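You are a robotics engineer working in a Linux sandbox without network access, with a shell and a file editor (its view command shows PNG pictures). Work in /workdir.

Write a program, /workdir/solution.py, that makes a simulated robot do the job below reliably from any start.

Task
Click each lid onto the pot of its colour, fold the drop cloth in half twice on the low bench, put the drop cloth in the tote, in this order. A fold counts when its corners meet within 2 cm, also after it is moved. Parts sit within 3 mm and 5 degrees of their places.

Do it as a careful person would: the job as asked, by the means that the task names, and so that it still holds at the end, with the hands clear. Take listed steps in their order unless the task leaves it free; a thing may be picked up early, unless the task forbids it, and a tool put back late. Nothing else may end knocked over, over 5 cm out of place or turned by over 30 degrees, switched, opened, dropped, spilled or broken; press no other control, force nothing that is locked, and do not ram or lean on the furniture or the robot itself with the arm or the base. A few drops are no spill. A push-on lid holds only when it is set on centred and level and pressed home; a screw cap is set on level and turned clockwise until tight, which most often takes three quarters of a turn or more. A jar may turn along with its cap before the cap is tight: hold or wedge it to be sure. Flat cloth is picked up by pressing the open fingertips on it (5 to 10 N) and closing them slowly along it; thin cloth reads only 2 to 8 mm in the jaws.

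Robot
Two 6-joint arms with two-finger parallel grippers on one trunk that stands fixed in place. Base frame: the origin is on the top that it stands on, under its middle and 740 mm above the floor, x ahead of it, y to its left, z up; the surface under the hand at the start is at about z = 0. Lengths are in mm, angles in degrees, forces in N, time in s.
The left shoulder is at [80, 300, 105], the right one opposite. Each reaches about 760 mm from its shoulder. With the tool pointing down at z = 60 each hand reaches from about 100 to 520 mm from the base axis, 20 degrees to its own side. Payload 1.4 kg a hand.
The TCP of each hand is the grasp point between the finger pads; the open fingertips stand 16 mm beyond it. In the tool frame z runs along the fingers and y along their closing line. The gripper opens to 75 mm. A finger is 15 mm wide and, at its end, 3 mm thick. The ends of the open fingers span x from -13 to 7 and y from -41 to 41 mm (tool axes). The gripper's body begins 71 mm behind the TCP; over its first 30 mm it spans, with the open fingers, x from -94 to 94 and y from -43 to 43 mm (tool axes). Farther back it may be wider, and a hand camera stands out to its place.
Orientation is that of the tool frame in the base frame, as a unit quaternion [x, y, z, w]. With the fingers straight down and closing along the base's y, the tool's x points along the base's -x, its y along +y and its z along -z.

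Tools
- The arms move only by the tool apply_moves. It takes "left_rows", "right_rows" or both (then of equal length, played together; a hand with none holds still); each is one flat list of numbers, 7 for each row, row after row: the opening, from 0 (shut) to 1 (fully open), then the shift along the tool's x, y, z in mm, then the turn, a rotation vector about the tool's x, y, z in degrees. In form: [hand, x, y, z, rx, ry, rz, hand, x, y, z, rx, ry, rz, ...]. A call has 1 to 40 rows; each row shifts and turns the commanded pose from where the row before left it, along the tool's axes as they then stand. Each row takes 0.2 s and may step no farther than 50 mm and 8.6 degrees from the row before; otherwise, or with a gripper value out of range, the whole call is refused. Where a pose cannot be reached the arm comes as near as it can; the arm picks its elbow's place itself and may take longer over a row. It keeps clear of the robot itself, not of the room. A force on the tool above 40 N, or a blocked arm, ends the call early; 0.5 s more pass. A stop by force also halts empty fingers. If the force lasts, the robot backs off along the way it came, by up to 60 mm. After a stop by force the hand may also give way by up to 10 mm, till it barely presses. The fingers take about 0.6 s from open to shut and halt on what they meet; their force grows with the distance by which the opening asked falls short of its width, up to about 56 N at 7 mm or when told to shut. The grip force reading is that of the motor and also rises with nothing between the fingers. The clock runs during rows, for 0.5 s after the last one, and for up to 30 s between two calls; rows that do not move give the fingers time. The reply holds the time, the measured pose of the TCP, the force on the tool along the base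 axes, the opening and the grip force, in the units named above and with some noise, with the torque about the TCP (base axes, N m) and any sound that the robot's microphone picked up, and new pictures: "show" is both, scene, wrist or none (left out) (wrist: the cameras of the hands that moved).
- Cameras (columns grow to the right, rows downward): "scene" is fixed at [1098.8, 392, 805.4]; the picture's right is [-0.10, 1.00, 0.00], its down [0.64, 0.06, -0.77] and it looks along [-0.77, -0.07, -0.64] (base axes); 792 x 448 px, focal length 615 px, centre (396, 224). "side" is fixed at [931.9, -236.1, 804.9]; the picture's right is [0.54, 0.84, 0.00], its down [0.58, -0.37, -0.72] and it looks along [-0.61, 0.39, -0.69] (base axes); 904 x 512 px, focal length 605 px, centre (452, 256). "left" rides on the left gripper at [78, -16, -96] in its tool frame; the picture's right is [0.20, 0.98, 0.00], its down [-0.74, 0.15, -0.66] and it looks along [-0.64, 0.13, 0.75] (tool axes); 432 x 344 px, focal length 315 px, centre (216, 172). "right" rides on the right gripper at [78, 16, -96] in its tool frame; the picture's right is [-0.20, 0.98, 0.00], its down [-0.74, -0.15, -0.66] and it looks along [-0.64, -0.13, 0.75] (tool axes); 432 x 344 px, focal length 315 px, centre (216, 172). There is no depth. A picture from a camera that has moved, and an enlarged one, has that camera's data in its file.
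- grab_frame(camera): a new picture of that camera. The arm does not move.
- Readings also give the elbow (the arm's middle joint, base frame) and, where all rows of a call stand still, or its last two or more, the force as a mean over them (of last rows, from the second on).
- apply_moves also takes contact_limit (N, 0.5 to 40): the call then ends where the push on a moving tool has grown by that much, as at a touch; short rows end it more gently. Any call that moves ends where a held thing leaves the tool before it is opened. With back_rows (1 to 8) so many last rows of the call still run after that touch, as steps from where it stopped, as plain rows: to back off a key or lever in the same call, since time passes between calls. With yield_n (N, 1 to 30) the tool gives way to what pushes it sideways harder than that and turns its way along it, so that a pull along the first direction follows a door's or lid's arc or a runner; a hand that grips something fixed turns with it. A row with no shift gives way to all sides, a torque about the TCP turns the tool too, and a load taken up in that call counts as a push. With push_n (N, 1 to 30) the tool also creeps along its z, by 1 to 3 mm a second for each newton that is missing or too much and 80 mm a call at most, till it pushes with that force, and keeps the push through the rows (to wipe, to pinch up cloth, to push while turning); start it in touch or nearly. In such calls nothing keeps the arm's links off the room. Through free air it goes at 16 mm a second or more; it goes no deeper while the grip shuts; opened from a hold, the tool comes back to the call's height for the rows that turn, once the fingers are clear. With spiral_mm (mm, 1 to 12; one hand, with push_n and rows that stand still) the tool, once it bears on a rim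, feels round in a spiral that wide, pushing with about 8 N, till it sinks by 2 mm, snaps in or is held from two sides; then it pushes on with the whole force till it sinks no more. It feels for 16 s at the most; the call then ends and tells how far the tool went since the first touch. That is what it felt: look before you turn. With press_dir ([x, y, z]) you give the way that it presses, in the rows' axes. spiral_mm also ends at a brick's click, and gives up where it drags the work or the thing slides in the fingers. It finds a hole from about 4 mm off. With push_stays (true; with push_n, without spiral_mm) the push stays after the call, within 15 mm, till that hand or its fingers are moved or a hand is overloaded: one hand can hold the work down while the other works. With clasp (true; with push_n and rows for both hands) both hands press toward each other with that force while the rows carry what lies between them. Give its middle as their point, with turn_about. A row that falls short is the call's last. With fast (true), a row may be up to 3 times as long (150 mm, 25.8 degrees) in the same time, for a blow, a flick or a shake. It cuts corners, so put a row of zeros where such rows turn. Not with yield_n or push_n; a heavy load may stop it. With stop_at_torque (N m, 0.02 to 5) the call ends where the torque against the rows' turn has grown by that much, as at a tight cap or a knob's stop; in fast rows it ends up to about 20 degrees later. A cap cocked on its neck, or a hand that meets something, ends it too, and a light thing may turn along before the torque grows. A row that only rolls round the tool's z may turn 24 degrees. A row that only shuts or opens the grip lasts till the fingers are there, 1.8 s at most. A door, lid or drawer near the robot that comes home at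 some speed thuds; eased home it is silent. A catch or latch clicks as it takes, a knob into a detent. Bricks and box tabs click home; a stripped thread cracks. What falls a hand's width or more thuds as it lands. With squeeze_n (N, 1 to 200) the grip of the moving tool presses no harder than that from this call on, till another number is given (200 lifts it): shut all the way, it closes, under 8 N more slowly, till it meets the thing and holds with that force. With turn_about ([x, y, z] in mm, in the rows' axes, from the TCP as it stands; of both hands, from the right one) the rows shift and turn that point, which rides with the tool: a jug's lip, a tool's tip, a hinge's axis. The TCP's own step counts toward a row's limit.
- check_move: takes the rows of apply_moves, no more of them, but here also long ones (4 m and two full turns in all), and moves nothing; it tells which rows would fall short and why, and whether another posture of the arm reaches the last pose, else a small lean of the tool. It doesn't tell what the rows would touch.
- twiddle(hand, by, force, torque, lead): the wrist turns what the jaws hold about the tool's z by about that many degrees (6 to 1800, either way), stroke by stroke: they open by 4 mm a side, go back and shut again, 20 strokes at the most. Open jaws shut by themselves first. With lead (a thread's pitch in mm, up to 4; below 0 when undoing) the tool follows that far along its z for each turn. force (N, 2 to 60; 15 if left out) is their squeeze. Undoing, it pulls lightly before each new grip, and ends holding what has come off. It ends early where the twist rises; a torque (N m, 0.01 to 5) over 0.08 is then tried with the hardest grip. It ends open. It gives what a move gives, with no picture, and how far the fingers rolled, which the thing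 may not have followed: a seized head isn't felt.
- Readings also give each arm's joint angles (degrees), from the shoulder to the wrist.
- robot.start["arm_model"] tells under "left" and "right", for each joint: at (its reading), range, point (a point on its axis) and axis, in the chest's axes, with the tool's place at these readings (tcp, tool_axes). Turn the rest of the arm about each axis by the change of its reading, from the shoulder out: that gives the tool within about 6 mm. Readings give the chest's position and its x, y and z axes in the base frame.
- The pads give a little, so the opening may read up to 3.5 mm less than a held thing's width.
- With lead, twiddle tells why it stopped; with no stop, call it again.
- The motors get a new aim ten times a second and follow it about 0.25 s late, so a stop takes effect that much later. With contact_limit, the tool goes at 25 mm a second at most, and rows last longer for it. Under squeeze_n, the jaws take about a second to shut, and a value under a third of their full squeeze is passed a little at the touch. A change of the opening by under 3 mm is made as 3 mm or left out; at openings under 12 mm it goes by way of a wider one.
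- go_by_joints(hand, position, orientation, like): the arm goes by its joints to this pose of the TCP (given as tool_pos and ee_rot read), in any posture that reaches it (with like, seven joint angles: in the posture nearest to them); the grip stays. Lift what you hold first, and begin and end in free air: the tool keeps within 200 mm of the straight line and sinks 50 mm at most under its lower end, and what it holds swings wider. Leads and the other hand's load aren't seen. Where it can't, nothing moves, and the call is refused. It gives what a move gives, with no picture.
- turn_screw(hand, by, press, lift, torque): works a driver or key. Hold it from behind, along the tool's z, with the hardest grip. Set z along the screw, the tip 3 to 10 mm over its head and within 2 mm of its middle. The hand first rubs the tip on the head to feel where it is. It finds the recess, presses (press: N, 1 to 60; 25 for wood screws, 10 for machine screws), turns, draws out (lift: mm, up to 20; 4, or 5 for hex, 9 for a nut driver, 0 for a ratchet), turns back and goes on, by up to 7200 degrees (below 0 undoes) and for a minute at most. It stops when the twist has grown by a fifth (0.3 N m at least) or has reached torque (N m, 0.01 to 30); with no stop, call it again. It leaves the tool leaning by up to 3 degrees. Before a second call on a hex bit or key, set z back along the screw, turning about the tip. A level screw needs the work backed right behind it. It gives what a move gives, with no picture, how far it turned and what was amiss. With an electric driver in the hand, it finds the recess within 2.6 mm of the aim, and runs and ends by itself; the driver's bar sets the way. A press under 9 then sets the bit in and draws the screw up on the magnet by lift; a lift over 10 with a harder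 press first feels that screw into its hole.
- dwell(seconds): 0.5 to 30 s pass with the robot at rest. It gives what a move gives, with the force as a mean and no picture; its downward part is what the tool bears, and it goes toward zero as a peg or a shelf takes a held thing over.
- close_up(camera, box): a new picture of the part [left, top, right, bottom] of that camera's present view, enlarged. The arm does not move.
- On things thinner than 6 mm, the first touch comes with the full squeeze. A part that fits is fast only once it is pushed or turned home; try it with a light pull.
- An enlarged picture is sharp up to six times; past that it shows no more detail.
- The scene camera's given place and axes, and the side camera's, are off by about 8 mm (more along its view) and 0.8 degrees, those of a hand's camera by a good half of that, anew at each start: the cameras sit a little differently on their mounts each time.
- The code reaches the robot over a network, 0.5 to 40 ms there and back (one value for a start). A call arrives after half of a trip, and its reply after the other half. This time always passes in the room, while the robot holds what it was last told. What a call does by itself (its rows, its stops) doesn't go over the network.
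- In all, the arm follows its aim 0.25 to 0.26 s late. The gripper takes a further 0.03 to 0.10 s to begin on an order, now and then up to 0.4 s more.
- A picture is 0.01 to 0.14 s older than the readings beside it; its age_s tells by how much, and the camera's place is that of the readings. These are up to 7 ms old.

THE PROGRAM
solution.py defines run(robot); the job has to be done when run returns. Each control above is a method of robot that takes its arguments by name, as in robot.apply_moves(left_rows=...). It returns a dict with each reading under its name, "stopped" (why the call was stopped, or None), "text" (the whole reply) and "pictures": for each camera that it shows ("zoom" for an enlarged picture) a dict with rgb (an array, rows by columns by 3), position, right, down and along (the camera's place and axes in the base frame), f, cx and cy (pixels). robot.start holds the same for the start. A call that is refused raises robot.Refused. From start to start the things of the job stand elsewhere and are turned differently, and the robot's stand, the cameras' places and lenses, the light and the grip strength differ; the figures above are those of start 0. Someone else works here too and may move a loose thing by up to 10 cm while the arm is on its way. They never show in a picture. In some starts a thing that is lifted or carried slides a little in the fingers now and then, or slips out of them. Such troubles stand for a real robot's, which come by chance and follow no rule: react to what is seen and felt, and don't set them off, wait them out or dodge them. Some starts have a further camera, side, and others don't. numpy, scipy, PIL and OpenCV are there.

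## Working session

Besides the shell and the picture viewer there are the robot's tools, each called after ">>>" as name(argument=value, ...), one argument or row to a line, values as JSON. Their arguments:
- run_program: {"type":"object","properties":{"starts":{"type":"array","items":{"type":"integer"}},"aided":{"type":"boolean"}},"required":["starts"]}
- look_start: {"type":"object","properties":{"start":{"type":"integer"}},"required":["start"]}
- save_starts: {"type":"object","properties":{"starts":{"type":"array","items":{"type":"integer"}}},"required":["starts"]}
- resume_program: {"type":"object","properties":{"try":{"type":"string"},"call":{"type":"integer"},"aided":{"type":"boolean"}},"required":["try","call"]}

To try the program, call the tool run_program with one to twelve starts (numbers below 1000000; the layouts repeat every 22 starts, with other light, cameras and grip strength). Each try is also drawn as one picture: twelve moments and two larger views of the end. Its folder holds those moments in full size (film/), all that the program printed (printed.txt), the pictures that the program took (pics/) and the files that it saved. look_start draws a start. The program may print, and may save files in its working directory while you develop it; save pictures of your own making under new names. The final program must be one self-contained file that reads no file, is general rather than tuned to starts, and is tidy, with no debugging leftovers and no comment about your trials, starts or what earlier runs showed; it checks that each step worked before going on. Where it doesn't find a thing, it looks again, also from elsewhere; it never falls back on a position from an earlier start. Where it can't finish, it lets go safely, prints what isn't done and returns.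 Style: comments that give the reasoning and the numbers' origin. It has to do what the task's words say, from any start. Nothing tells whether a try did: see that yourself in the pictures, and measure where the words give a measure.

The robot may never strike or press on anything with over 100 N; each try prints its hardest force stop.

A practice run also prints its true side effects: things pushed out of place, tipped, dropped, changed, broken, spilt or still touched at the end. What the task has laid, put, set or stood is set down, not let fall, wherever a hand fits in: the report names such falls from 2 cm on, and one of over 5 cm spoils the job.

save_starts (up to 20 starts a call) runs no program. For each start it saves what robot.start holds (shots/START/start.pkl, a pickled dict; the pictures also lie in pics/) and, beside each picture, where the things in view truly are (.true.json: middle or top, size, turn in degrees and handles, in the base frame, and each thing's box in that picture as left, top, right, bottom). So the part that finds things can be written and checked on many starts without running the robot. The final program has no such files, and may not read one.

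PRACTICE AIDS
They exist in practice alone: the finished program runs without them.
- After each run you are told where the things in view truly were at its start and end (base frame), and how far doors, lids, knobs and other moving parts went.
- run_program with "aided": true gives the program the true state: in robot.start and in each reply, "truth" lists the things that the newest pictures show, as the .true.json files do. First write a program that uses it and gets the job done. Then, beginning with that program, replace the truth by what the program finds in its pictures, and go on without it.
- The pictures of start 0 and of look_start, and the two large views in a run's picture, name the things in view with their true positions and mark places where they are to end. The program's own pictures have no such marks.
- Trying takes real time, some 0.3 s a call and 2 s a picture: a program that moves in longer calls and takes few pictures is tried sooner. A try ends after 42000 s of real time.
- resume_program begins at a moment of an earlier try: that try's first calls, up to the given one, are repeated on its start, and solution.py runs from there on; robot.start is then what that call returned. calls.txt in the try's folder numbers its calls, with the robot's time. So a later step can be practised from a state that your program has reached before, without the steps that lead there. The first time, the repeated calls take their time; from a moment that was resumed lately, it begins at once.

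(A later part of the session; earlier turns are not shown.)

```bash
cd /workdir; sh dev/nt.sh 094 230 | grep -E "## L|measured|TROUBLE|placed [lr]|rim|packet" | tail -n +3; cd dev; python3 ks.py 094 "(placed|folded|squared) F" 3 500
```

```text
38: ## L2 L3 L4 [[-6,6,0],[-83,-14,110],[-83,-18,105]] MAX 139 top 115.00 tip [-80. -20. 96.] outline [[527,124,1],[314,235,1],[228,67,13],[455,-19,2]]
43: ## L2 L3 L4 [[-6,6,0],[-42,-16,74],[-42,-18,69]] MAX 86 top 76.00 tip [-41. -21. 60.] outline [[527,124,1],[314,235,1],[234,79,7],[454,-19,2]]
48: ## L2 L3 L4 [[-6,6,0],[-28,-14,55],[-28,-16,50]] MAX 63 top 56.00 tip [-27. -18. 40.] outline [[527,124,1],[314,235,1],[234,80,9],[454,-19,2]]
52: placed right [-1.7 5.1 4.5] yaw off 103.44 level 25.77
55: placed left [ 9.3 -3.9 2. ] yaw off 90.73 level -6.60
57: ## L2 L3 L4 [[-2,6,0],[-16,-4,30],[-16,-6,24]] MAX 35 top 34.00 tip [-14. -3. 13.] outline [[539,128,4],[314,233,1],[249,76,13],[473,-16,1]]
62: ## L2 L3 L4 [[-2,4,0],[17,1,0],[-2,-8,8]] MAX 22 top 27.00 tip [-30. 69. 53.] outline [[541,128,3],[328,248,1],[250,76,13],[473,-17,1]]
73: ## L2 L3 L4 [[-3,5,0],[17,2,0],[-2,-7,7]] MAX 22 top 27.00 tip [-10. 7. 109.] outline [[541,128,3],[328,248,1],[250,76,13],[473,-17,1]]
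6
```

View /workdir/view/a.png

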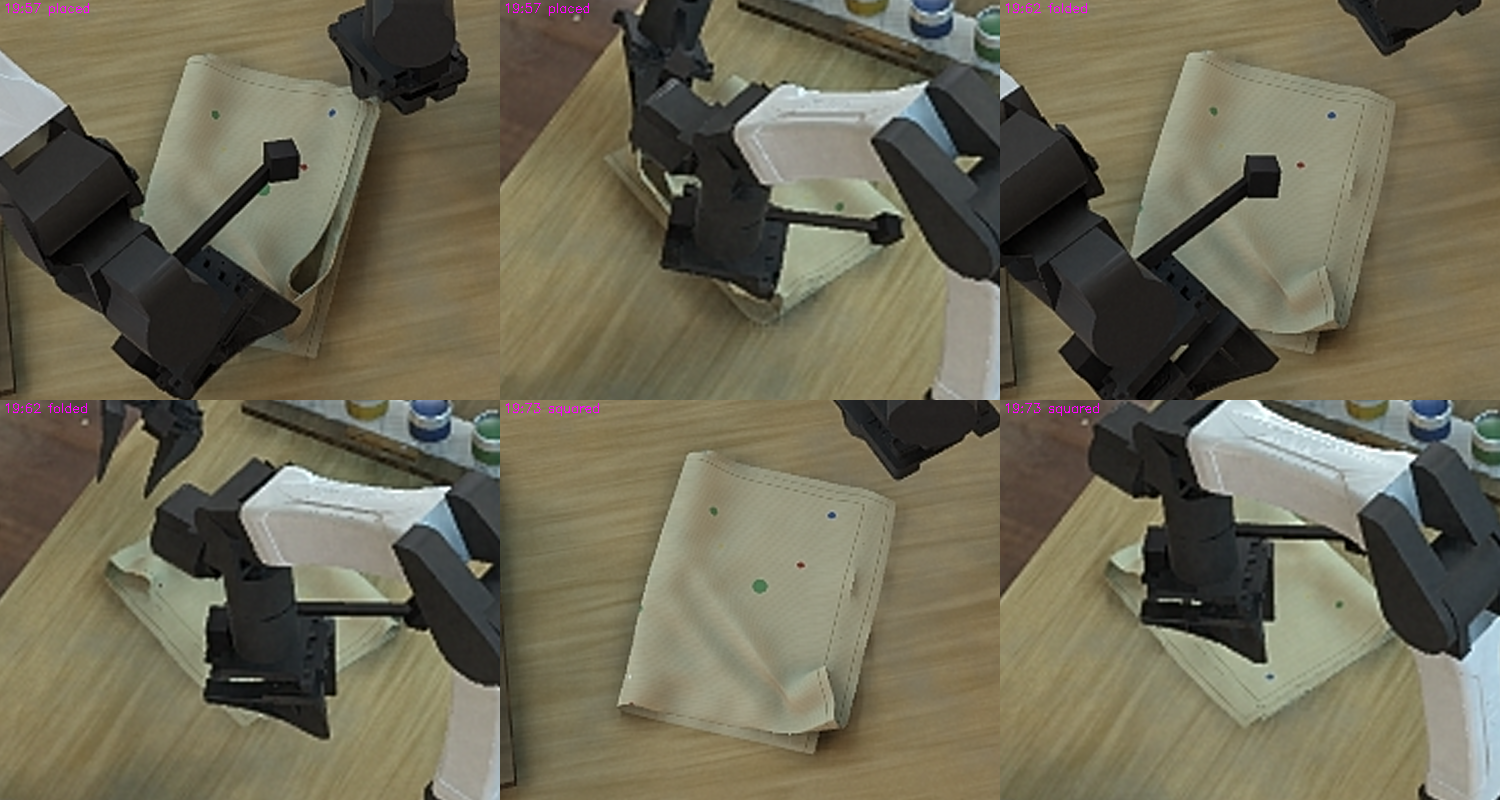

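```bash
cd /workdir; cat > /tmp/p.py <<'E'
from sub import sub, between
i='src/i_fold.py'
sub(i,'''    def set_down_on(self, lower):
        """Lets the held corners go onto these, which the last of the way may draw along."""
        def tips(up):
            return {arm: c.place + turn(2, c.inward) @ arm.hold.inset + up * UP for arm, c in lower.items()}
''','''    def set_down_on(self, lower, shift=0.0):
        """Lets the held corners go onto these, which the last of the way may draw along."""
        def tips(up):
            return {arm: c.place + turn(2, c.inward) @ arm.hold.inset + shift + up * UP
                    for arm, c in lower.items()}
''')
sub(i,'''        self.set_down_on(lower)
        see(self, 'folded')''','''        self.set_down_on(lower, frame(0, OFFSET) - frame(0))
        see(self, 'folded')''')
sub(i,'''                self.carry_edge(laid, width, span, [(0.5 * hang''','''                laid.origin = laid(0, OFFSET)
                self.carry_edge(laid, width, span, [(0.5 * hang''')
sub(i,'''# For the second fold the hands lift''','''# Round the second fold the outer layer needs about 16 mm more than the inner one. So the first
# fold sets the inner one off to the near side, and the two pairs of corners share that.
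OFFSET = 10.0
# For the second fold the hands lift''')
sub(i,"((-155, 30, 160, 0.45), (-105, 30, 135, 0.65))","((-155, 30, 150, 0.45), (-105, 30, 125, 0.65))")
sub(i,"((-76, 30, 98, 0.85), (-45, 28, 62, 1), (-27, 22, 38, 1))","((-78, 30, 90, 0.85), (-50, 28, 56, 1), (-30, 22, 34, 1))")
E
PYTHONPATH=. python3 /tmp/p.py
cat > lab1.sh <<'F'
cd /workdir; (cat exp/lab_nip.py exp/lab_two.py; cat; cat <<'E'
PATIENCE=100
def main(robot):
    m=setup(robot);m.take_short_edge=lambda:None
    _p=m.plan_fold
    def pf():
        f=_p();f.origin=f(15);del m.plan_fold;return f
    Spreader.take_short_edge=lambda s:None;del m.take_short_edge;m.plan_fold=pf
    lower=m.fold_again(m.fold_once())
    if 'more' in globals(): more(m,lower)
E
) | sh mk.sh
F
echo "" | sh lab1.sh
```

```text
(no output)
```

>>> resume_program(
  try="085_start19",
  call=216,
  aided=true,
)

```text
start 19: the program ran to its end; ended at 611 s after 170 calls; force stops 0; side effects: none; picture: runs/095_start19/film.png
truly, at the start (base frame, mm): pot lid middle [409.0, -248.0, 19.0], turned 120.0 degrees; pot lid middle [485.0, -239.0, 19.0], turned 90.0 degrees; pot lid middle [245.0, -239.0, 19.0], turned 90.0 degrees; pot lid middle [320.0, -264.0, 19.0], turned -15.0 degrees; drop cloth middle [352.0, 167.0, 27.0], its own corners [[292.0, 277.0, 1.0], [335.0, 172.0, 1.0], [292.0, 75.0, 1.0], [402.0, 119.0, 53.0]], 15% lying open; low bench top [200.0, 180.0, 0.0], turned 90.0 degrees; tote top [400.0, 551.0, 4.0], turned 109.0 degrees; paint pot board middle [365.0, -185.0, 9.0], turned 90.0 degrees; paint pot strip middle [365.0, -149.0, 33.0], turned 90.0 degrees; tote middle [400.0, 551.0, 30.0], turned 109.0 degrees
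truly, at the end (base frame, mm): pot lid middle [409.0, -248.0, 19.0], turned 120.0 degrees; pot lid middle [485.0, -239.0, 19.0], turned 90.0 degrees; pot lid middle [245.0, -239.0, 19.0], turned 90.0 degrees; pot lid middle [320.0, -264.0, 19.0], turned -15.0 degrees; drop cloth middle [404.0, 147.0, 4.0], its own corners [[302.0, 242.0, 1.0], [315.0, 250.0, 10.0], [319.0, 265.0, 6.0], [301.0, 245.0, 2.0]], 26% lying open; low bench top [200.0, 180.0, 0.0], turned 90.0 degrees; tote top [400.0, 551.0, 4.0], turned 109.0 degrees; paint pot board middle [365.0, -185.0, 9.0], turned 90.0 degrees; paint pot strip middle [365.0, -149.0, 33.0], turned 90.0 degrees; tote middle [400.0, 551.0, 30.0], turned 109.0 degrees
saved short after own call 0
saved nipped after own call 47
saved once after own call 97
saved twice after own call 170
```

```bash
cd /workdir; python3 dev/off.py 095; sh dev/nt.sh 095 230 | grep -E "## L|# shut|measured|TROUBLE|placed [lr]|rim|packet" | sed 's/outline.*//' | tail -n 28; cd dev; python3 ks.py 095 "(patted|dragged|squared) F" 3 500
```

```text
19    placed c3( 22   6 13) c2( 10  22  7) w349 | folded c3(  8  -1  3) c2(  0   8  3) w351 | patted c3(  0  -3  1) c2( -2   7  3) w353
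17: ## L2 L3 L4 [[1,130,-18],[-355,120,-18],[-348,-21,-5]] MAX 381 top 22.00 tip [-15. -13. 28.] 
36: # shut right tip [17.5 1.6 3.4] o 1.90 {2: [17,-7,2]}
45: # shut left tip [17.5 -2.1 -3.2] o 1.90 {3: [22,-5,1]}
47: ## L2 L3 L4 [[-19,106,-16],[-332,93,-15],[-348,-28,-4]] MAX 355 top 21.00 tip [-14. 108. -20.] 
51: ## L2 L3 L4 [[-47,18,450],[-358,-2,449],[-336,-22,-31]] MAX 574 top 508.00 tip [-51. 15. 445.] 
56: ## L2 L3 L4 [[-38,-262,240],[-336,-279,231],[-346,-11,1]] MAX 494 top 257.00 tip [ -34. -260. 236.] 
65: placed left [-1. -0.5 1.3] yaw off -2.74 inset [19. -2. 0.] lower Corner([389.1 389.2] in -67 hems [2.1 2.3]) clear 26.75
66: # placed left tip [12.3 4.4 8.3] o 1.90 {0: [-5,-10,0],3: [16,2,11]}
69: placed right [ 0.7 3.3 -0.6] yaw off -3.26 inset [19. 1.7 0. ] lower Corner([246.9 63.9] in 23 hems [3. 3.]) clear 36.99
70: # placed right tip [28.4 11.1 6.4] o 1.50 {1: [7,-4,1],2: [30,4,6]}
72: ## L2 L3 L4 [[-3,-23,12],[-323,-56,6],[-346,-48,1]] MAX 349 top 26.00 tip [ 1. -23. 8.] 
76: ## L2 L3 L4 [[3,-8,2],[-339,-60,2],[-346,-62,1]] MAX 354 top 19.00 tip [ 9. -23. 44.] 
87: ## L2 L3 L4 [[4,0,0],[-341,-54,2],[-348,-58,1]] MAX 357 top 10.00 tip [ 0. -21. 47.] 
93: # measured [-1.8 -0.4 0. ] left tip [41.5 1.8 82.1] o 74.40 {0: [7,-4,0],3: [5,-1,0]}
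97: # measured [1.8 5.3 0. ] left tip [ 5. 7.7 82.8] o 74.40 {1: [2,0,1],2: [6,7,2]}
107: # shut left tip [24.1 2.4 -0.9] o 2.20 {1: [23,1,7],2: [23,2,18]}
120: # shut right tip [21.7 0.3 2.4] o 2.20 {}
122: ## L2 L3 L4 [[-1,0,2],[-284,-86,47],[-284,-88,36]] MAX 301 top 48.00 tip [-280. -89. 28.] 
125: ## L2 L3 L4 [[0,0,2],[-216,-73,206],[-220,-77,197]] MAX 308 top 207.00 tip [-217. -76. 189.] 
131: ## L2 L3 L4 [[0,-1,2],[-71,-49,107],[-73,-57,98]] MAX 138 top 108.00 tip [-75. -56. 91.] 
136: ## L2 L3 L4 [[0,-1,2],[-32,-31,69],[-32,-37,59]] MAX 82 top 72.00 tip [-35. -36. 51.] 
141: ## L2 L3 L4 [[0,-1,2],[-10,-22,53],[-9,-27,43]] MAX 58 top 54.00 tip [-12. -26. 35.] 
145: placed right [-1.6 1.2 -1.5] yaw off 79.23 level 34.32
148: placed left [7.4 0.1 3.8] yaw off 86.38 level -18.41
150: ## L2 L3 L4 [[2,1,1],[-9,-8,35],[-7,-14,25]] MAX 37 top 36.00 tip [-10. -10. 15.] 
155: ## L2 L3 L4 [[1,3,1],[26,-4,10],[13,-11,18]] MAX 28 top 22.00 tip [-32. 43. 44.] 
168: # measured [4.6 8.8 0. ] left tip [ 7.8 -6.5 83.6] o 75.10 {0: [10,-4,0],1: [10,11,9],2: [0,23,5],3: [7,-3,1]}
170: ## L2 L3 L4 [[2,2,1],[28,-4,5],[13,-8,9]] MAX 29 top 22.00 tip [-1. 3. 84.] 
6
```

View /workdir/view/a.png

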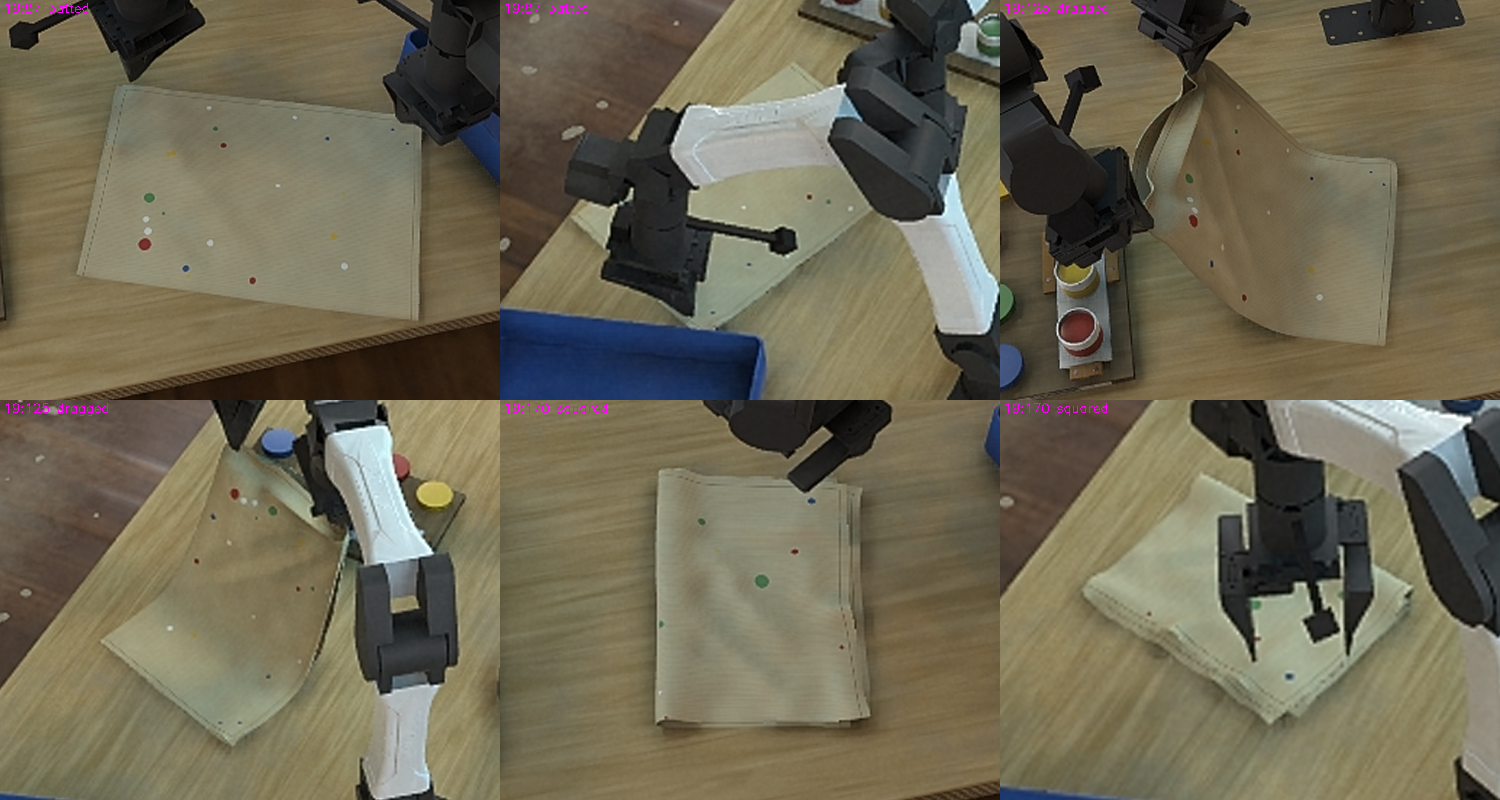

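```bash
cd /workdir; sh dev/nt.sh 095 200 | grep -E "^(5[3-9]|6[0-9]|7[0-6]|12[5-9]|1[34][0-9]|150):" | grep -E "stack|fit|## [a-z]|# near" | cut -c1-150; cd dev; cat kept.py; python3 ks.py 095 ":(5[7-9]|6[0-4]|12[6-9]|1[34][0-9]) .* H" 4 430
```

```text
56: ## half t=461 [[403,372,1],[248,63,2],[488,-56,232],[615,214,241]] [('l',3,5,1.9,'F'),('r',2,5,1.5,'F')]
56: fit 14.91 4 [242.8 63.9 0. ] [3.8 3.5 0. ] -26.00
59: stack 0.73 Corner([401.5 383.4] in -72 hems [2.5 3. ]) expected [398.4 382.8 1. ]
60: stack 0.88 Corner([246.4 60.9] in 23 hems [3. 3.]) expected [247.2 72.9 1. ]
62: stack 0.83 Corner([389.1 389.2] in -67 hems [2.1 2.3]) expected [401.5 383.4 1. ]
62: # near left tip [26. 8.5 16. ] o 1.90 {0: [4,-5,0],3: [29,6,19]}
63: stack 0.88 Corner([246.9 63.9] in 23 hems [3. 3.]) expected [246.4 60.9 1. ]
63: # near right tip [31. 9.2 17.2] o 1.50 {1: [5,-5,1],2: [31,2,16]}
72: ## placed t=484 [[378,390,1],[255,63,2],[273,80,7],[397,376,13]] [('l',3,5,1.9,'F'),('r',2,6,1.5,'F')]
76: ## folded t=486 [[375,389,1],[264,55,2],[266,63,3],[384,388,3]] []
125: ## dragged t=558 [[303,244,1],[266,14,198],[264,19,207],[303,244,3]] [('l',1,8,1.9,'r'),('r',1,185,2.2,'r')]
128: stack 0.84 Corner([307.1 247.2] in 295 hems [3. 3.]) expected [313.3 231.6 1. ]
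129: stack 0.46 Corner([536.6 161.9] in 192 hems [-0. 0.8]) expected [544.8 148.4 1. ]
131: ## creep t=566 [[301,240,1],[316,149,99],[310,154,108],[302,240,3]] [('l',1,7,2.2,'r'),('r',1,186,2.2,'r')]
133: stack 0.77 Corner([304. 246.3] in 298 hems [3. 3.]) expected [307.1 247.2 1. ]
134: stack 0.56 Corner([534.9 176.9] in 206 hems [3. 0.8]) expected [538.6 164. 1. ]
136: ## creep t=570 [[301,240,1],[318,194,60],[313,197,70],[302,240,3]] [('l',1,8,2.2,'r'),('r',1,190,2.2,'r')]
138: stack 0.64 Corner([301.5 245.3] in 301 hems [1.1 2.6]) expected [303.7 253.2 1. ]
139: stack 0.63 Corner([534. 177.6] in 217 hems [ 2.1 -0.4]) expected [535.2 170. 1. ]
141: ## creep t=574 [[301,240,1],[320,219,44],[316,221,54],[302,240,3]] [('l',1,8,2.2,'r'),('r',1,195,2.2,'r')]
150: ## placed t=585 [[305,243,1],[314,230,26],[308,231,36],[305,245,2]] [('l',1,11,2.2,'r'),('r',1,208,2.2,'r')]
import sys,glob,pickle,numpy as np,cv2
sys.path.insert(0,'/workdir/dev')
import lib
from cam import sheet
np.set_printoptions(precision=1,suppress=True,linewidth=170)
def shots(pat):
    out=[]
    for f in sorted(glob.glob('/workdir/runs/'+pat+'*/kept.pkl')):
        h=open(f,'rb')
        while True:
            try: d=pickle.load(h)
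            except EOFError: break
            s=lib.Shot.__new__(lib.Shot);s.__dict__.update(d);s.size=np.array(s.rgb.shape[1::-1])
            s.hidden=np.unpackbits(d['hidden'])[:s.size.prod()].reshape(s.rgb.shape[:2]);s.name=f.split('/')[-2].replace('_start','/')+':%d'%s.call
            out.append(s)
    return out
def label(im,t): cv2.putText(im,t,(3,12),0,.42,(255,0,255),1);return im
10
```

View /workdir/view/a.png

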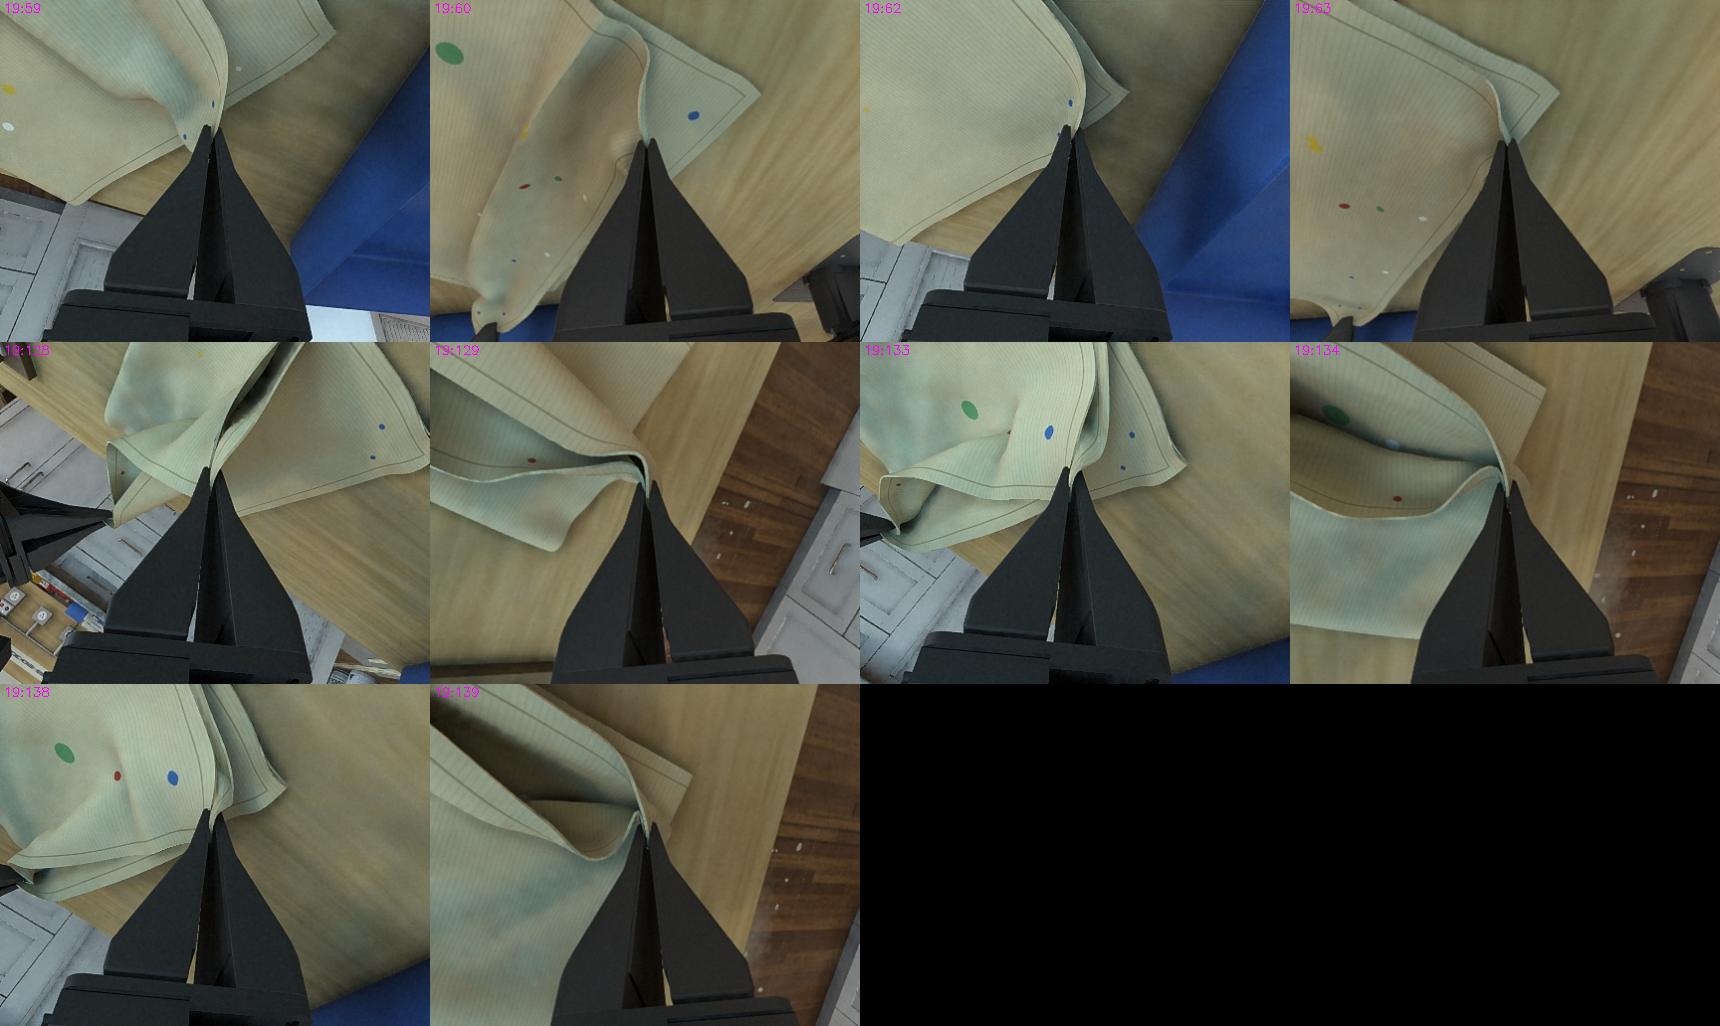

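```bash
cd /workdir; cat > /tmp/p.py <<'E'
from sub import sub, between
i='src/i_fold.py'
sub(i,"OFFSET = 10.0","OFFSET = 17.0")
sub(i,"((-78, 30, 90, 0.85), (-50, 28, 56, 1), (-30, 22, 34, 1))","((-80, 30, 98, 0.85), (-58, 28, 64, 1), (-42, 22, 40, 1))")
sub(i,"((-13, 17, 22, 1), (-15, 5, 14, 1))","((-26, 17, 22, 1), (-26, 3, 14, 1))")
E
PYTHONPATH=. python3 /tmp/p.py
python3 - <<'E'
s=open('/workdir/exp/lab_two.py').read()
s=s.replace("d=c[:,None]-c;R=turn(2,61.5*DEG)","""d=c[:,None]-c;o=np.array(t[0]['corners']);e=o[np.abs(norm(o-c[0])-250).argmin()]-c[0];R=turn(2,heading(e)+np.pi/2)""").replace(",'outline',np.round(t[0]['corners']).astype(int).tolist())",",'outline',((o-c[0])@R).round().astype(int).tolist())")
open('/workdir/exp/lab_two.py','w').write(s)
E
cat <<'E' | sh lab1.sh
def more(m,lower): print(m.stow(lower))
E
```

```text
(no output)
```

>>> resume_program(
  try="085_start19",
  call=216,
  aided=true,
)

```text
start 19: the program ran to its end; ended at 748 s after 281 calls; force stops 0; side effects: none; picture: runs/096_start19/film.png
truly, at the start (base frame, mm): pot lid middle [409.0, -248.0, 19.0], turned 120.0 degrees; pot lid middle [485.0, -239.0, 19.0], turned 90.0 degrees; pot lid middle [245.0, -239.0, 19.0], turned 90.0 degrees; pot lid middle [320.0, -264.0, 19.0], turned -15.0 degrees; drop cloth middle [352.0, 167.0, 27.0], its own corners [[292.0, 277.0, 1.0], [335.0, 172.0, 1.0], [292.0, 75.0, 1.0], [402.0, 119.0, 53.0]], 15% lying open; low bench top [200.0, 180.0, 0.0], turned 90.0 degrees; tote top [400.0, 551.0, 4.0], turned 109.0 degrees; paint pot board middle [365.0, -185.0, 9.0], turned 90.0 degrees; paint pot strip middle [365.0, -149.0, 33.0], turned 90.0 degrees; tote middle [400.0, 551.0, 30.0], turned 109.0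 degrees
truly, at the end (base frame, mm): pot lid middle [409.0, -248.0, 19.0], turned 120.0 degrees; pot lid middle [485.0, -239.0, 19.0], turned 90.0 degrees; pot lid middle [245.0, -239.0, 19.0], turned 90.0 degrees; pot lid middle [320.0, -264.0, 19.0], turned -15.0 degrees; drop cloth middle [462.0, 481.0, 29.0], its own corners [[308.0, 528.0, 5.0], [384.0, 334.0, 1.0], [482.0, 450.0, 82.0], [305.0, 556.0, 5.0]], 33% lying open; low bench top [200.0, 180.0, 0.0], turned 90.0 degrees; tote top [400.0, 551.0, 4.0], turned 109.0 degrees; paint pot board middle [365.0, -185.0, 9.0], turned 90.0 degrees; paint pot strip middle [365.0, -149.0, 33.0], turned 90.0 degrees; tote middle [400.0, 551.0, 30.0], turned 109.0 degrees
saved short after own call 0
saved nipped after own call 46
saved once after own call 115
saved twice after own call 202
saved in after own call 264
["the cloth hangs over the tote's rim"]
```

```bash
cd /workdir; python3 dev/off.py 096; sh dev/nt.sh 096 230 | grep -E "## L|# shut|measured|TROUBLE|placed [lr]|rim|packet|## stow|## end" | sed -n '/measured/,$p' | cut -c1-190; cd dev; python3 ks.py 096 "(patted|squared|stow|end) F" 4 420
```

```text
19    placed c3( 24  -4 14) c2( 14  34 11) w351 | folded c3(  7  -7  1) c2( -7  20  4) w352 | patted c3(  2 -12  1) c2( -9  19  4) w352
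97: # measured [-2.1 0.7 0. ] left tip [16.6 -3.6 82.5] o 75.10 {0: [13,-9,0],3: [5,1,0]}
101: # measured [11. 16.6 0. ] left tip [ 7. 7.6 81. ] o 75.10 {1: [6,2,2],2: [15,21,3]}
115: # measured [11. 16.6 0. ] left tip [ 6.9 -1.8 84.6] o 75.10 {1: [6,2,2],2: [17,22,2]}
125: # shut left tip [24.5 -0.4 -0.8] o 1.50 {1: [24,2,12],2: [26,13,17]}
138: # shut right tip [20.4 -1. 1.7] o 2.20 {}
140: ## L2 L3 L4 [[12,-5,0],[-277,-15,16],[-289,-29,37]] MAX 304 top 38.00 tip [-290. -32. 25.] outline [[0,-245,0],[12,-5,0],[-290,4,5],[-337,-209,16]]
143: ## L2 L3 L4 [[11,-6,0],[-215,-2,172],[-236,-3,199]] MAX 317 top 201.00 tip [-237. -7. 189.] outline [[0,-244,0],[11,-6,0],[-235,6,184],[-261,-181,181]]
149: ## L2 L3 L4 [[11,-5,0],[-99,-111,2],[-97,4,107]] MAX 156 top 108.00 tip [-97. -2. 96.] outline [[0,-245,0],[11,-5,0],[-199,8,16],[-185,-239,18]]
154: ## L2 L3 L4 [[11,-5,0],[-92,-124,2],[-41,-27,75]] MAX 158 top 77.00 tip [-42. -33. 64.] outline [[0,-245,0],[11,-5,0],[-156,5,3],[-174,-242,10]]
159: ## L2 L3 L4 [[11,-5,0],[-92,-126,2],[-26,-22,49]] MAX 159 top 54.00 tip [-26. -28. 37.] outline [[0,-245,0],[11,-5,0],[-150,3,16],[-160,-243,0]]
163: placed right [-1.8 1.6 -0.9] yaw off 73.45 level 39.70
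166: placed left [ 5.7 -0.5 2.3] yaw off 97.23 level -12.43
168: ## L2 L3 L4 [[12,-5,0],[-92,-128,2],[-14,-7,27]] MAX 161 top 31.00 tip [-11. -7. 13.] outline [[0,-238,0],[12,-5,0],[-150,2,15],[-157,-242,0]]
173: ## L2 L3 L4 [[11,-3,0],[-94,-128,2],[19,-3,0]] MAX 169 top 40.00 tip [-14. 38. 46.] outline [[0,-240,0],[19,-3,0],[-156,5,4],[-159,-242,0]]
186: # measured None left tip [-3.5 0.6 83.8] o 74.40 {0: [5,-4,0],1: [-9,11,0],3: [-2,5,0]}
200: # measured None left tip [ 4.2 -5.2 82.5] o 74.70 {0: [6,-5,0],1: [-7,11,0],3: [0,5,0]}
202: ## L2 L3 L4 [[11,-4,0],[-94,-129,2],[21,-4,0]] MAX 170 top 40.00 tip [ 2. 1. 83.] outline [[0,-241,0],[21,-4,0],[-156,4,4],[-159,-243,0]]
208: packet 21.83 2 [447.7 116.8 0. ] 255.61 expected [448. 108.9 0. ] 254.11
217: ## L2 L3 L4 [[11,-3,0],[-94,-129,2],[19,-3,2]] MAX 170 top 40.00 tip [ -81. -120. 55.] outline [[-156,-242,5],[0,-244,0],[19,-3,2],[-156,1,5]]
220: packet 24.10 4 [440.7 126.7 0. ] 315.27 expected [449.4 117.7 0. ] 313.77
238: # shut left tip [29.4 5.7 -3. ] o 0.70 {}
242: ## L2 L3 L4 [[11,4,0],[-13,-159,2],[17,7,2]] MAX 169 top 73.00 tip [ 85. -181. 29.] outline [[0,-286,1],[95,-159,15],[17,7,2],[-135,-80,5]]
245: ## stow t=715 [[311,364,8],[319,339,30],[460,430,46],[309,380,21]] [('l',2,143,0.7,'r')]
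245: ## L2 L3 L4 [[9,-13,13],[-99,-130,38],[-19,18,22]] MAX 169 top 105.00 tip [ 2. -221. 85.] outline [[-172,-203,73],[0,-222,83],[0,0,0],[-158,-13,-5]]
250: ## stow t=719 [[311,497,5],[389,319,1],[481,438,85],[309,520,5]] [('l',3,229,0.7,'r')]
250: ## L2 L3 L4 [[18,-14,0],[-160,-83,80],[-183,65,-4]] MAX 216 top 96.00 tip [ 6. -243. 17.] outline [[-191,-183,56],[0,-245,16],[18,-14,0],[-183,65,-4]]
252: rim 97 [57 58 59 60 61 62 63 64 65 66 67 68 69 70 71 72]
255: ## stow t=722 [[307,527,5],[377,336,1],[478,445,83],[305,551,5]] [('l',3,217,0.7,'r')]
255: ## L2 L3 L4 [[20,-13,0],[-170,-84,78],[-194,62,-4]] MAX 227 top 98.00 tip [ 4. -229. 22.] outline [[-200,-189,56],[0,-231,21],[20,-13,0],[-194,62,-4]]
257: rim 100 [56 57 58 59 60 61 62 63 64 65 66 67 68 69 70 71 72 73]
260: ## stow t=727 [[308,528,5],[384,334,1],[482,450,82],[305,555,5]] [('l',3,212,0.7,'r')]
260: ## L2 L3 L4 [[23,-14,0],[-168,-91,77],[-200,58,-4]] MAX 235 top 96.00 tip [ 3. -225. 19.] outline [[-206,-192,42],[0,-227,18],[23,-14,0],[-200,58,-4]]
269: ## stowed t=734 [[308,528,5],[384,334,1],[482,450,82],[305,556,5]] []
269: ## L2 L3 L4 [[24,-14,0],[-166,-94,77],[-201,53,-4]] MAX 236 top 96.00 tip [ 13. 83. 250.] outline [[-201,-196,42],[0,-244,0],[24,-14,0],[-201,53,-4]]
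273: # measured [2.8 0.7 0. ] left tip [ 14.3 -11.1 80.4] o 75.10 {0: [25,-26,4],3: [12,-1,4]}
279: ## end t=747 [[308,528,5],[384,334,1],[482,450,82],[305,556,5]] []
279: ## L2 L3 L4 [[24,-14,0],[-166,-94,77],[-201,53,-4]] MAX 236 top 96.00 tip [ -4. 163. 218.] outline [[-201,-196,42],[0,-244,0],[24,-14,0],[-201,53,-4]]
281: rim 100 [57 58 59 60 61 62 63 64 65 66 67 68 69 70 71 72 73]
14
```

View /workdir/view/a.png

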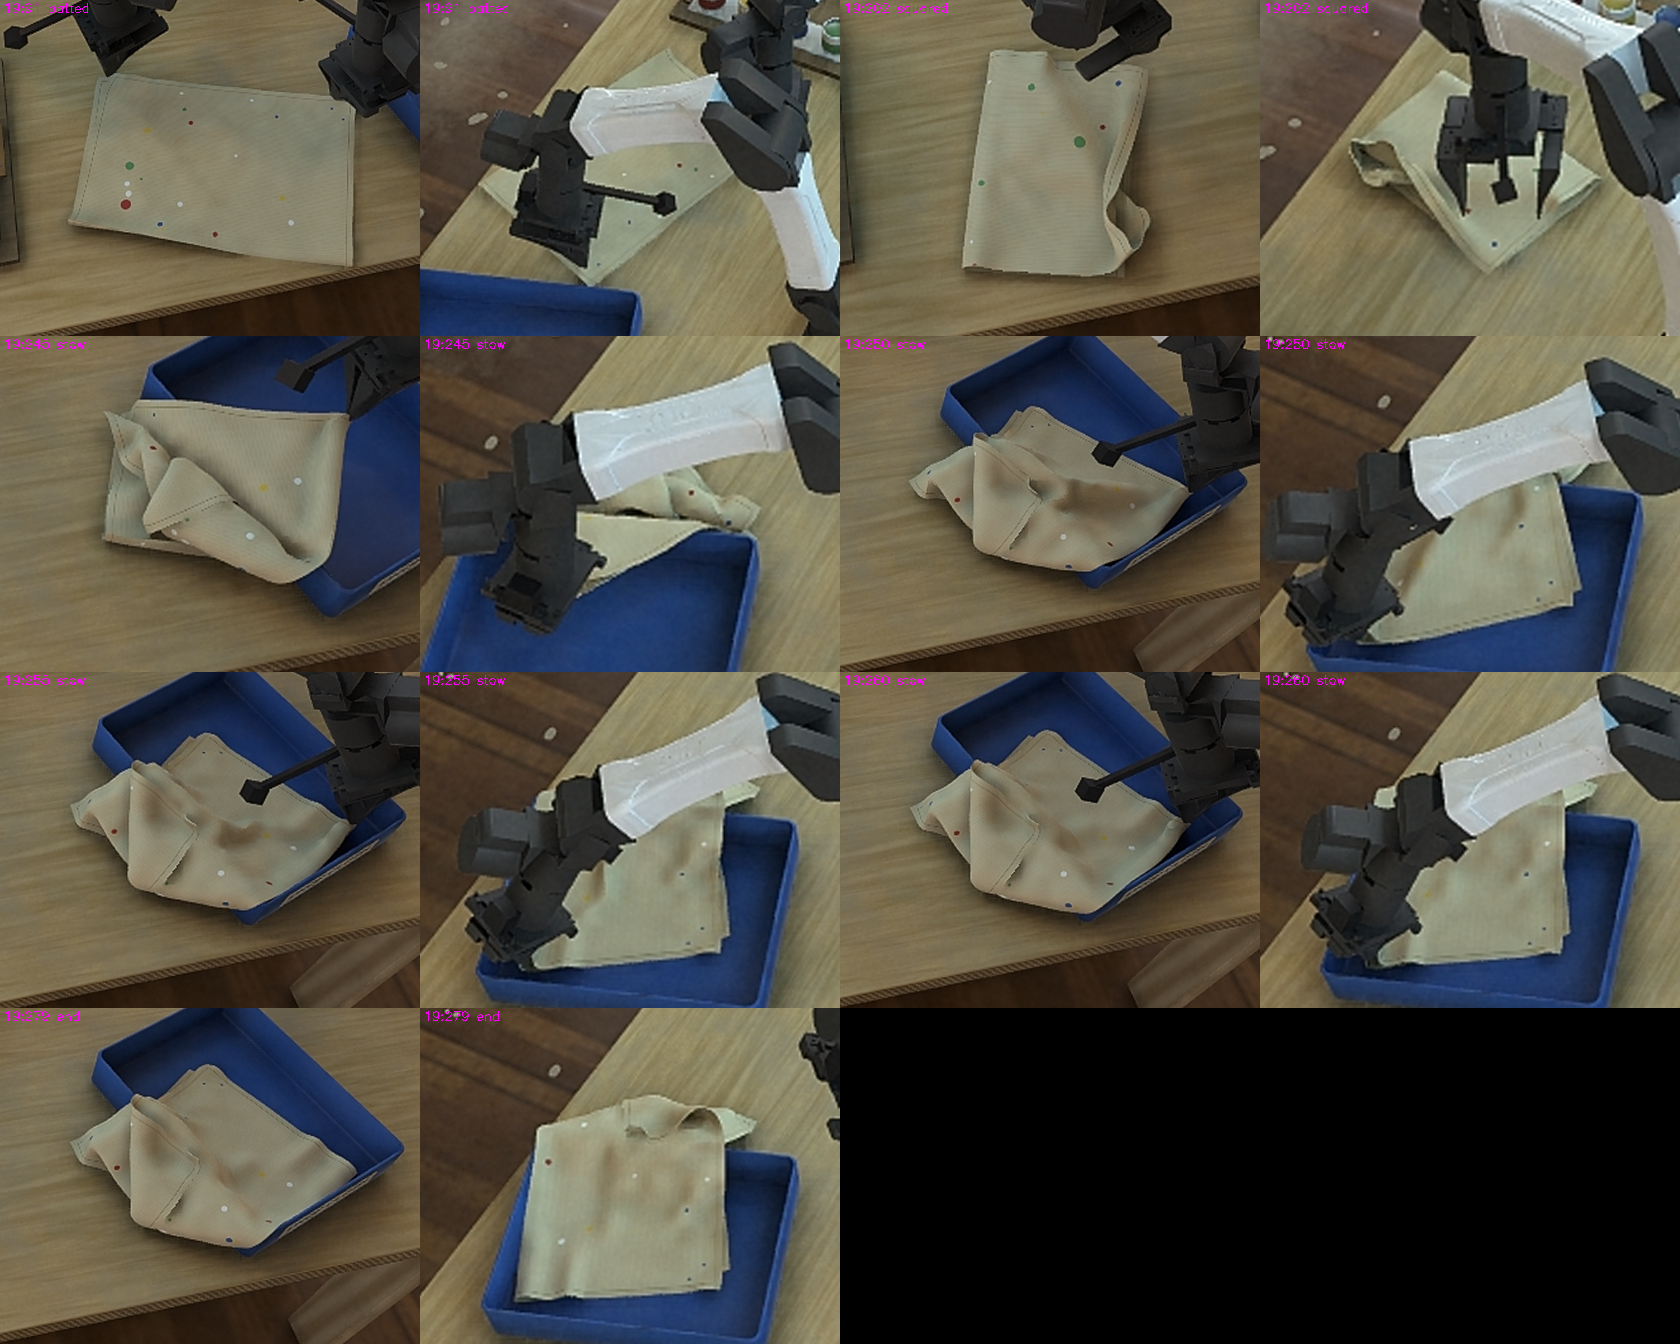

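```bash
cd /workdir; cat > /tmp/p.py <<'E'
from sub import sub, between
h='src/h_spread.py';i='src/i_fold.py';j='src/j_stow.py';g='src/g_chart.py'
sub(i,"OFFSET = 17.0","OFFSET = 12.0")
sub(h,"tilt=0.0, height=0.0, sweep=0.0","tilt=0.0, shift=0.0, sweep=0.0")
sub(h,"self.yaw, self.tilt, self.height, self.sweep = yaw, tilt, height, sweep","self.yaw, self.tilt, self.shift, self.sweep = yaw, tilt, shift, sweep")
sub(h,"+ self.height * UP\n","+ self.shift\n")
sub(h,"height=Tote.FLOOR + 3 * LAYER)","shift=(Tote.FLOOR + 3 * LAYER) * UP)")
sub(h,"def nip(layers, side):","def nip(layers, side, shift=0.0):")
sub(h,"layers * 2 * DEG, sweep=28 * (layers - 1))","layers * 2 * DEG, shift, 28 * (layers - 1))")
sub(g,"        self.hems = np.zeros(2)  # how dark the stitch lines are, right and left\n","""        self.hems = np.zeros(2)  # how dark the stitch lines are, right and left
        self.top = None  # in a stack, the way from the apex to the top layer's
""")
sub(g,'''    @property
    def square(self):''','''    @property
    def gap(self):
        return np.inf if self.top is None else norm(self.top)

    @property
    def square(self):''')
between(i,"    def measure_stack(self","    def begin_anew",'''    def measure_stack(self, arm, corner, layers):
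        """A stack's corner as seen from above, with its top layer's if that shows."""
        self.set_jaws({arm: JAW})
        for distance, reach in ((220, 45), (340, 110), (220, 45)):
            shot = self.look_at(arm, corner.place + 20 * along(corner.inward), corner.inward,
                                self.drapes(35), distance)
            seen = shot and self.chart(shot, corner.place, reach + 80).stack(corner, reach)
            corner = seen or corner
            if seen and distance < 300:
                shot = self.enlarge(shot, box_corners(corner.place + 35 * along(corner.inward), [70, 70, 5]))
                chart = self.chart(shot, corner.place, 110, 0.5, layers * LAYER - 1)
                corner = chart.stack(corner, 15) or corner
                corner.top = chart.top_corner(corner)
                see(self, 'measured %s' % (None if corner.top is None else corner.top @ turn(2, corner.inward)), arm, corner, False)
                break
        return corner

    def check_stack(self, arm, corner, layers, allowed):
        """A top corner that seems short may only be curled up, so it is stroked flat and
        measured again."""
        corner = self.measure_stack(arm, corner, layers)
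        if corner.gap > allowed:
            with suppress(Trouble):
                arm.wish = self.approach(arm, corner, scoop(20), **ANY_SCOOP)[0]
                self.pat({arm: corner})
                corner = self.measure_stack(arm, corner, layers)
        # A top corner that does not show is likely turned over, unless the pictures never show it.
        self.doubts += corner.top is None
        if corner.gap > allowed and (corner.top is not None or self.doubts <= 3):
            self.begin_anew("the cloth's corners do not meet")
        return corner

''')
between(i,"    def insist_on(self","    def fold_once","")
sub(g,"return outline.place + (steps[max","return (steps[max")
sub(g,'''"""Where a stack's top layer has its corner, or None if that is turned over or far off.
        Of all the dark lines there, its two stitch lines are the innermost."""''','''"""The way from a stack's apex to its top layer's corner, or None if that is turned over
        or far off. Of all the dark lines there, its two stitch lines are the innermost."""''')
sub(i,'''            lower[arm], gap = self.check_stack(self.near, lower[arm], 2)
            self.insist_on(gap, 25)
''','''            lower[arm] = self.check_stack(self.near, lower[arm], 2, 22)
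''')
sub(i,'''        lower[near], gap = self.check_stack(near, lower[near], 4)
        see(self, 'squared')
        self.insist_on(gap)
''','''        see(self, 'squared')
        lower[near] = self.check_stack(near, lower[near], 4, GAP_ALLOWED)
''')
sub(j,"gap = self.check_stack(arm, self.packet_corner(packet, 1), 4)[1]","gap = self.check_stack(arm, self.packet_corner(packet, 1), 4, GAP_ALLOWED).gap")
sub(j,"        self.insist_on(gap)\n","")
sub(i,"if not (layered and self.left_behind(arm, seen)):","if not layered or arm.opening > 2 and not self.left_behind(arm, seen):")
sub(i,'''Gives the corner as seen."""
        for _ in range(5):''','''Gives the corner as seen.
        Several layers read over 2 mm in the jaws."""
        for _ in range(5):''')
sub(i,"def take_side(self, side):","def take_side(self, side, top):")
sub(i,"corners[near] = self.take_stack(near, corners[near], pinch, layered=True, spread=15)","""between = nip(2, -side.side, 0 if top is None else 0.6 * top)
        corners[near] = self.take_stack(near, corners[near], between, layered=True, spread=15)""")
sub(i,"self.take_side(self.side_of(self.frame_of(lower)[0]))","self.take_side(self.side_of(self.frame_of(lower)[0]), lower[self.far].top)")
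E
PYTHONPATH=. python3 /tmp/p.py; grep -n "top_corner" dev/mock*.py | cut -c1-200
cat <<'E' | sh lab1.sh
def more(m,lower): print(m.stow(lower))
E
```

```text
dev/mock_more.py:1:_top=Chart.top_corner;TOPS=itertools.cycle([3,16,3,None,12,3,14,3])
dev/mock_more.py:4:Chart.top_corner=top
```

>>> resume_program(
  try="085_start19",
  call=216,
  aided=true,
)

```text
start 19: the program ran to its end; ended at 721 s after 255 calls; force stops 0; side effects: none; picture: runs/097_start19/film.png
truly, at the start (base frame, mm): pot lid middle [409.0, -248.0, 19.0], turned 120.0 degrees; pot lid middle [485.0, -239.0, 19.0], turned 90.0 degrees; pot lid middle [245.0, -239.0, 19.0], turned 90.0 degrees; pot lid middle [320.0, -264.0, 19.0], turned -15.0 degrees; drop cloth middle [352.0, 167.0, 27.0], its own corners [[292.0, 277.0, 1.0], [335.0, 172.0, 1.0], [292.0, 75.0, 1.0], [402.0, 119.0, 53.0]], 15% lying open; low bench top [200.0, 180.0, 0.0], turned 90.0 degrees; tote top [400.0, 551.0, 4.0], turned 109.0 degrees; paint pot board middle [365.0, -185.0, 9.0], turned 90.0 degrees; paint pot strip middle [365.0, -149.0, 33.0], turned 90.0 degrees; tote middle [400.0, 551.0, 30.0], turned 109.0 degrees
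truly, at the end (base frame, mm): pot lid middle [409.0, -248.0, 19.0], turned 120.0 degrees; pot lid middle [485.0, -239.0, 19.0], turned 90.0 degrees; pot lid middle [245.0, -239.0, 19.0], turned 90.0 degrees; pot lid middle [320.0, -264.0, 19.0], turned -15.0 degrees; drop cloth middle [443.0, 544.0, 12.0], its own corners [[308.0, 537.0, 5.0], [313.0, 557.0, 12.0], [305.0, 566.0, 8.0], [301.0, 544.0, 5.0]], 24% lying open; low bench top [200.0, 180.0, 0.0], turned 90.0 degrees; tote top [400.0, 551.0, 4.0], turned 109.0 degrees; paint pot board middle [365.0, -185.0, 9.0], turned 90.0 degrees; paint pot strip middle [365.0, -149.0, 33.0], turned 90.0 degrees; tote middle [400.0, 551.0, 30.0], turned 109.0 degrees
saved short after own call 0
saved nipped after own call 46
saved once after own call 103
solution.py:3088: RuntimeWarning: invalid value encountered in arccos
  note('turn', stops[-1], 'gap', self.gap_between(far, paths[far], paths[near]).min(), [np.arccos(-a.forward(paths[a][9::10])[1][:, 2, 2]) / DEG for a in paths])
saved twice after own call 179
saved in after own call 224
[]
```

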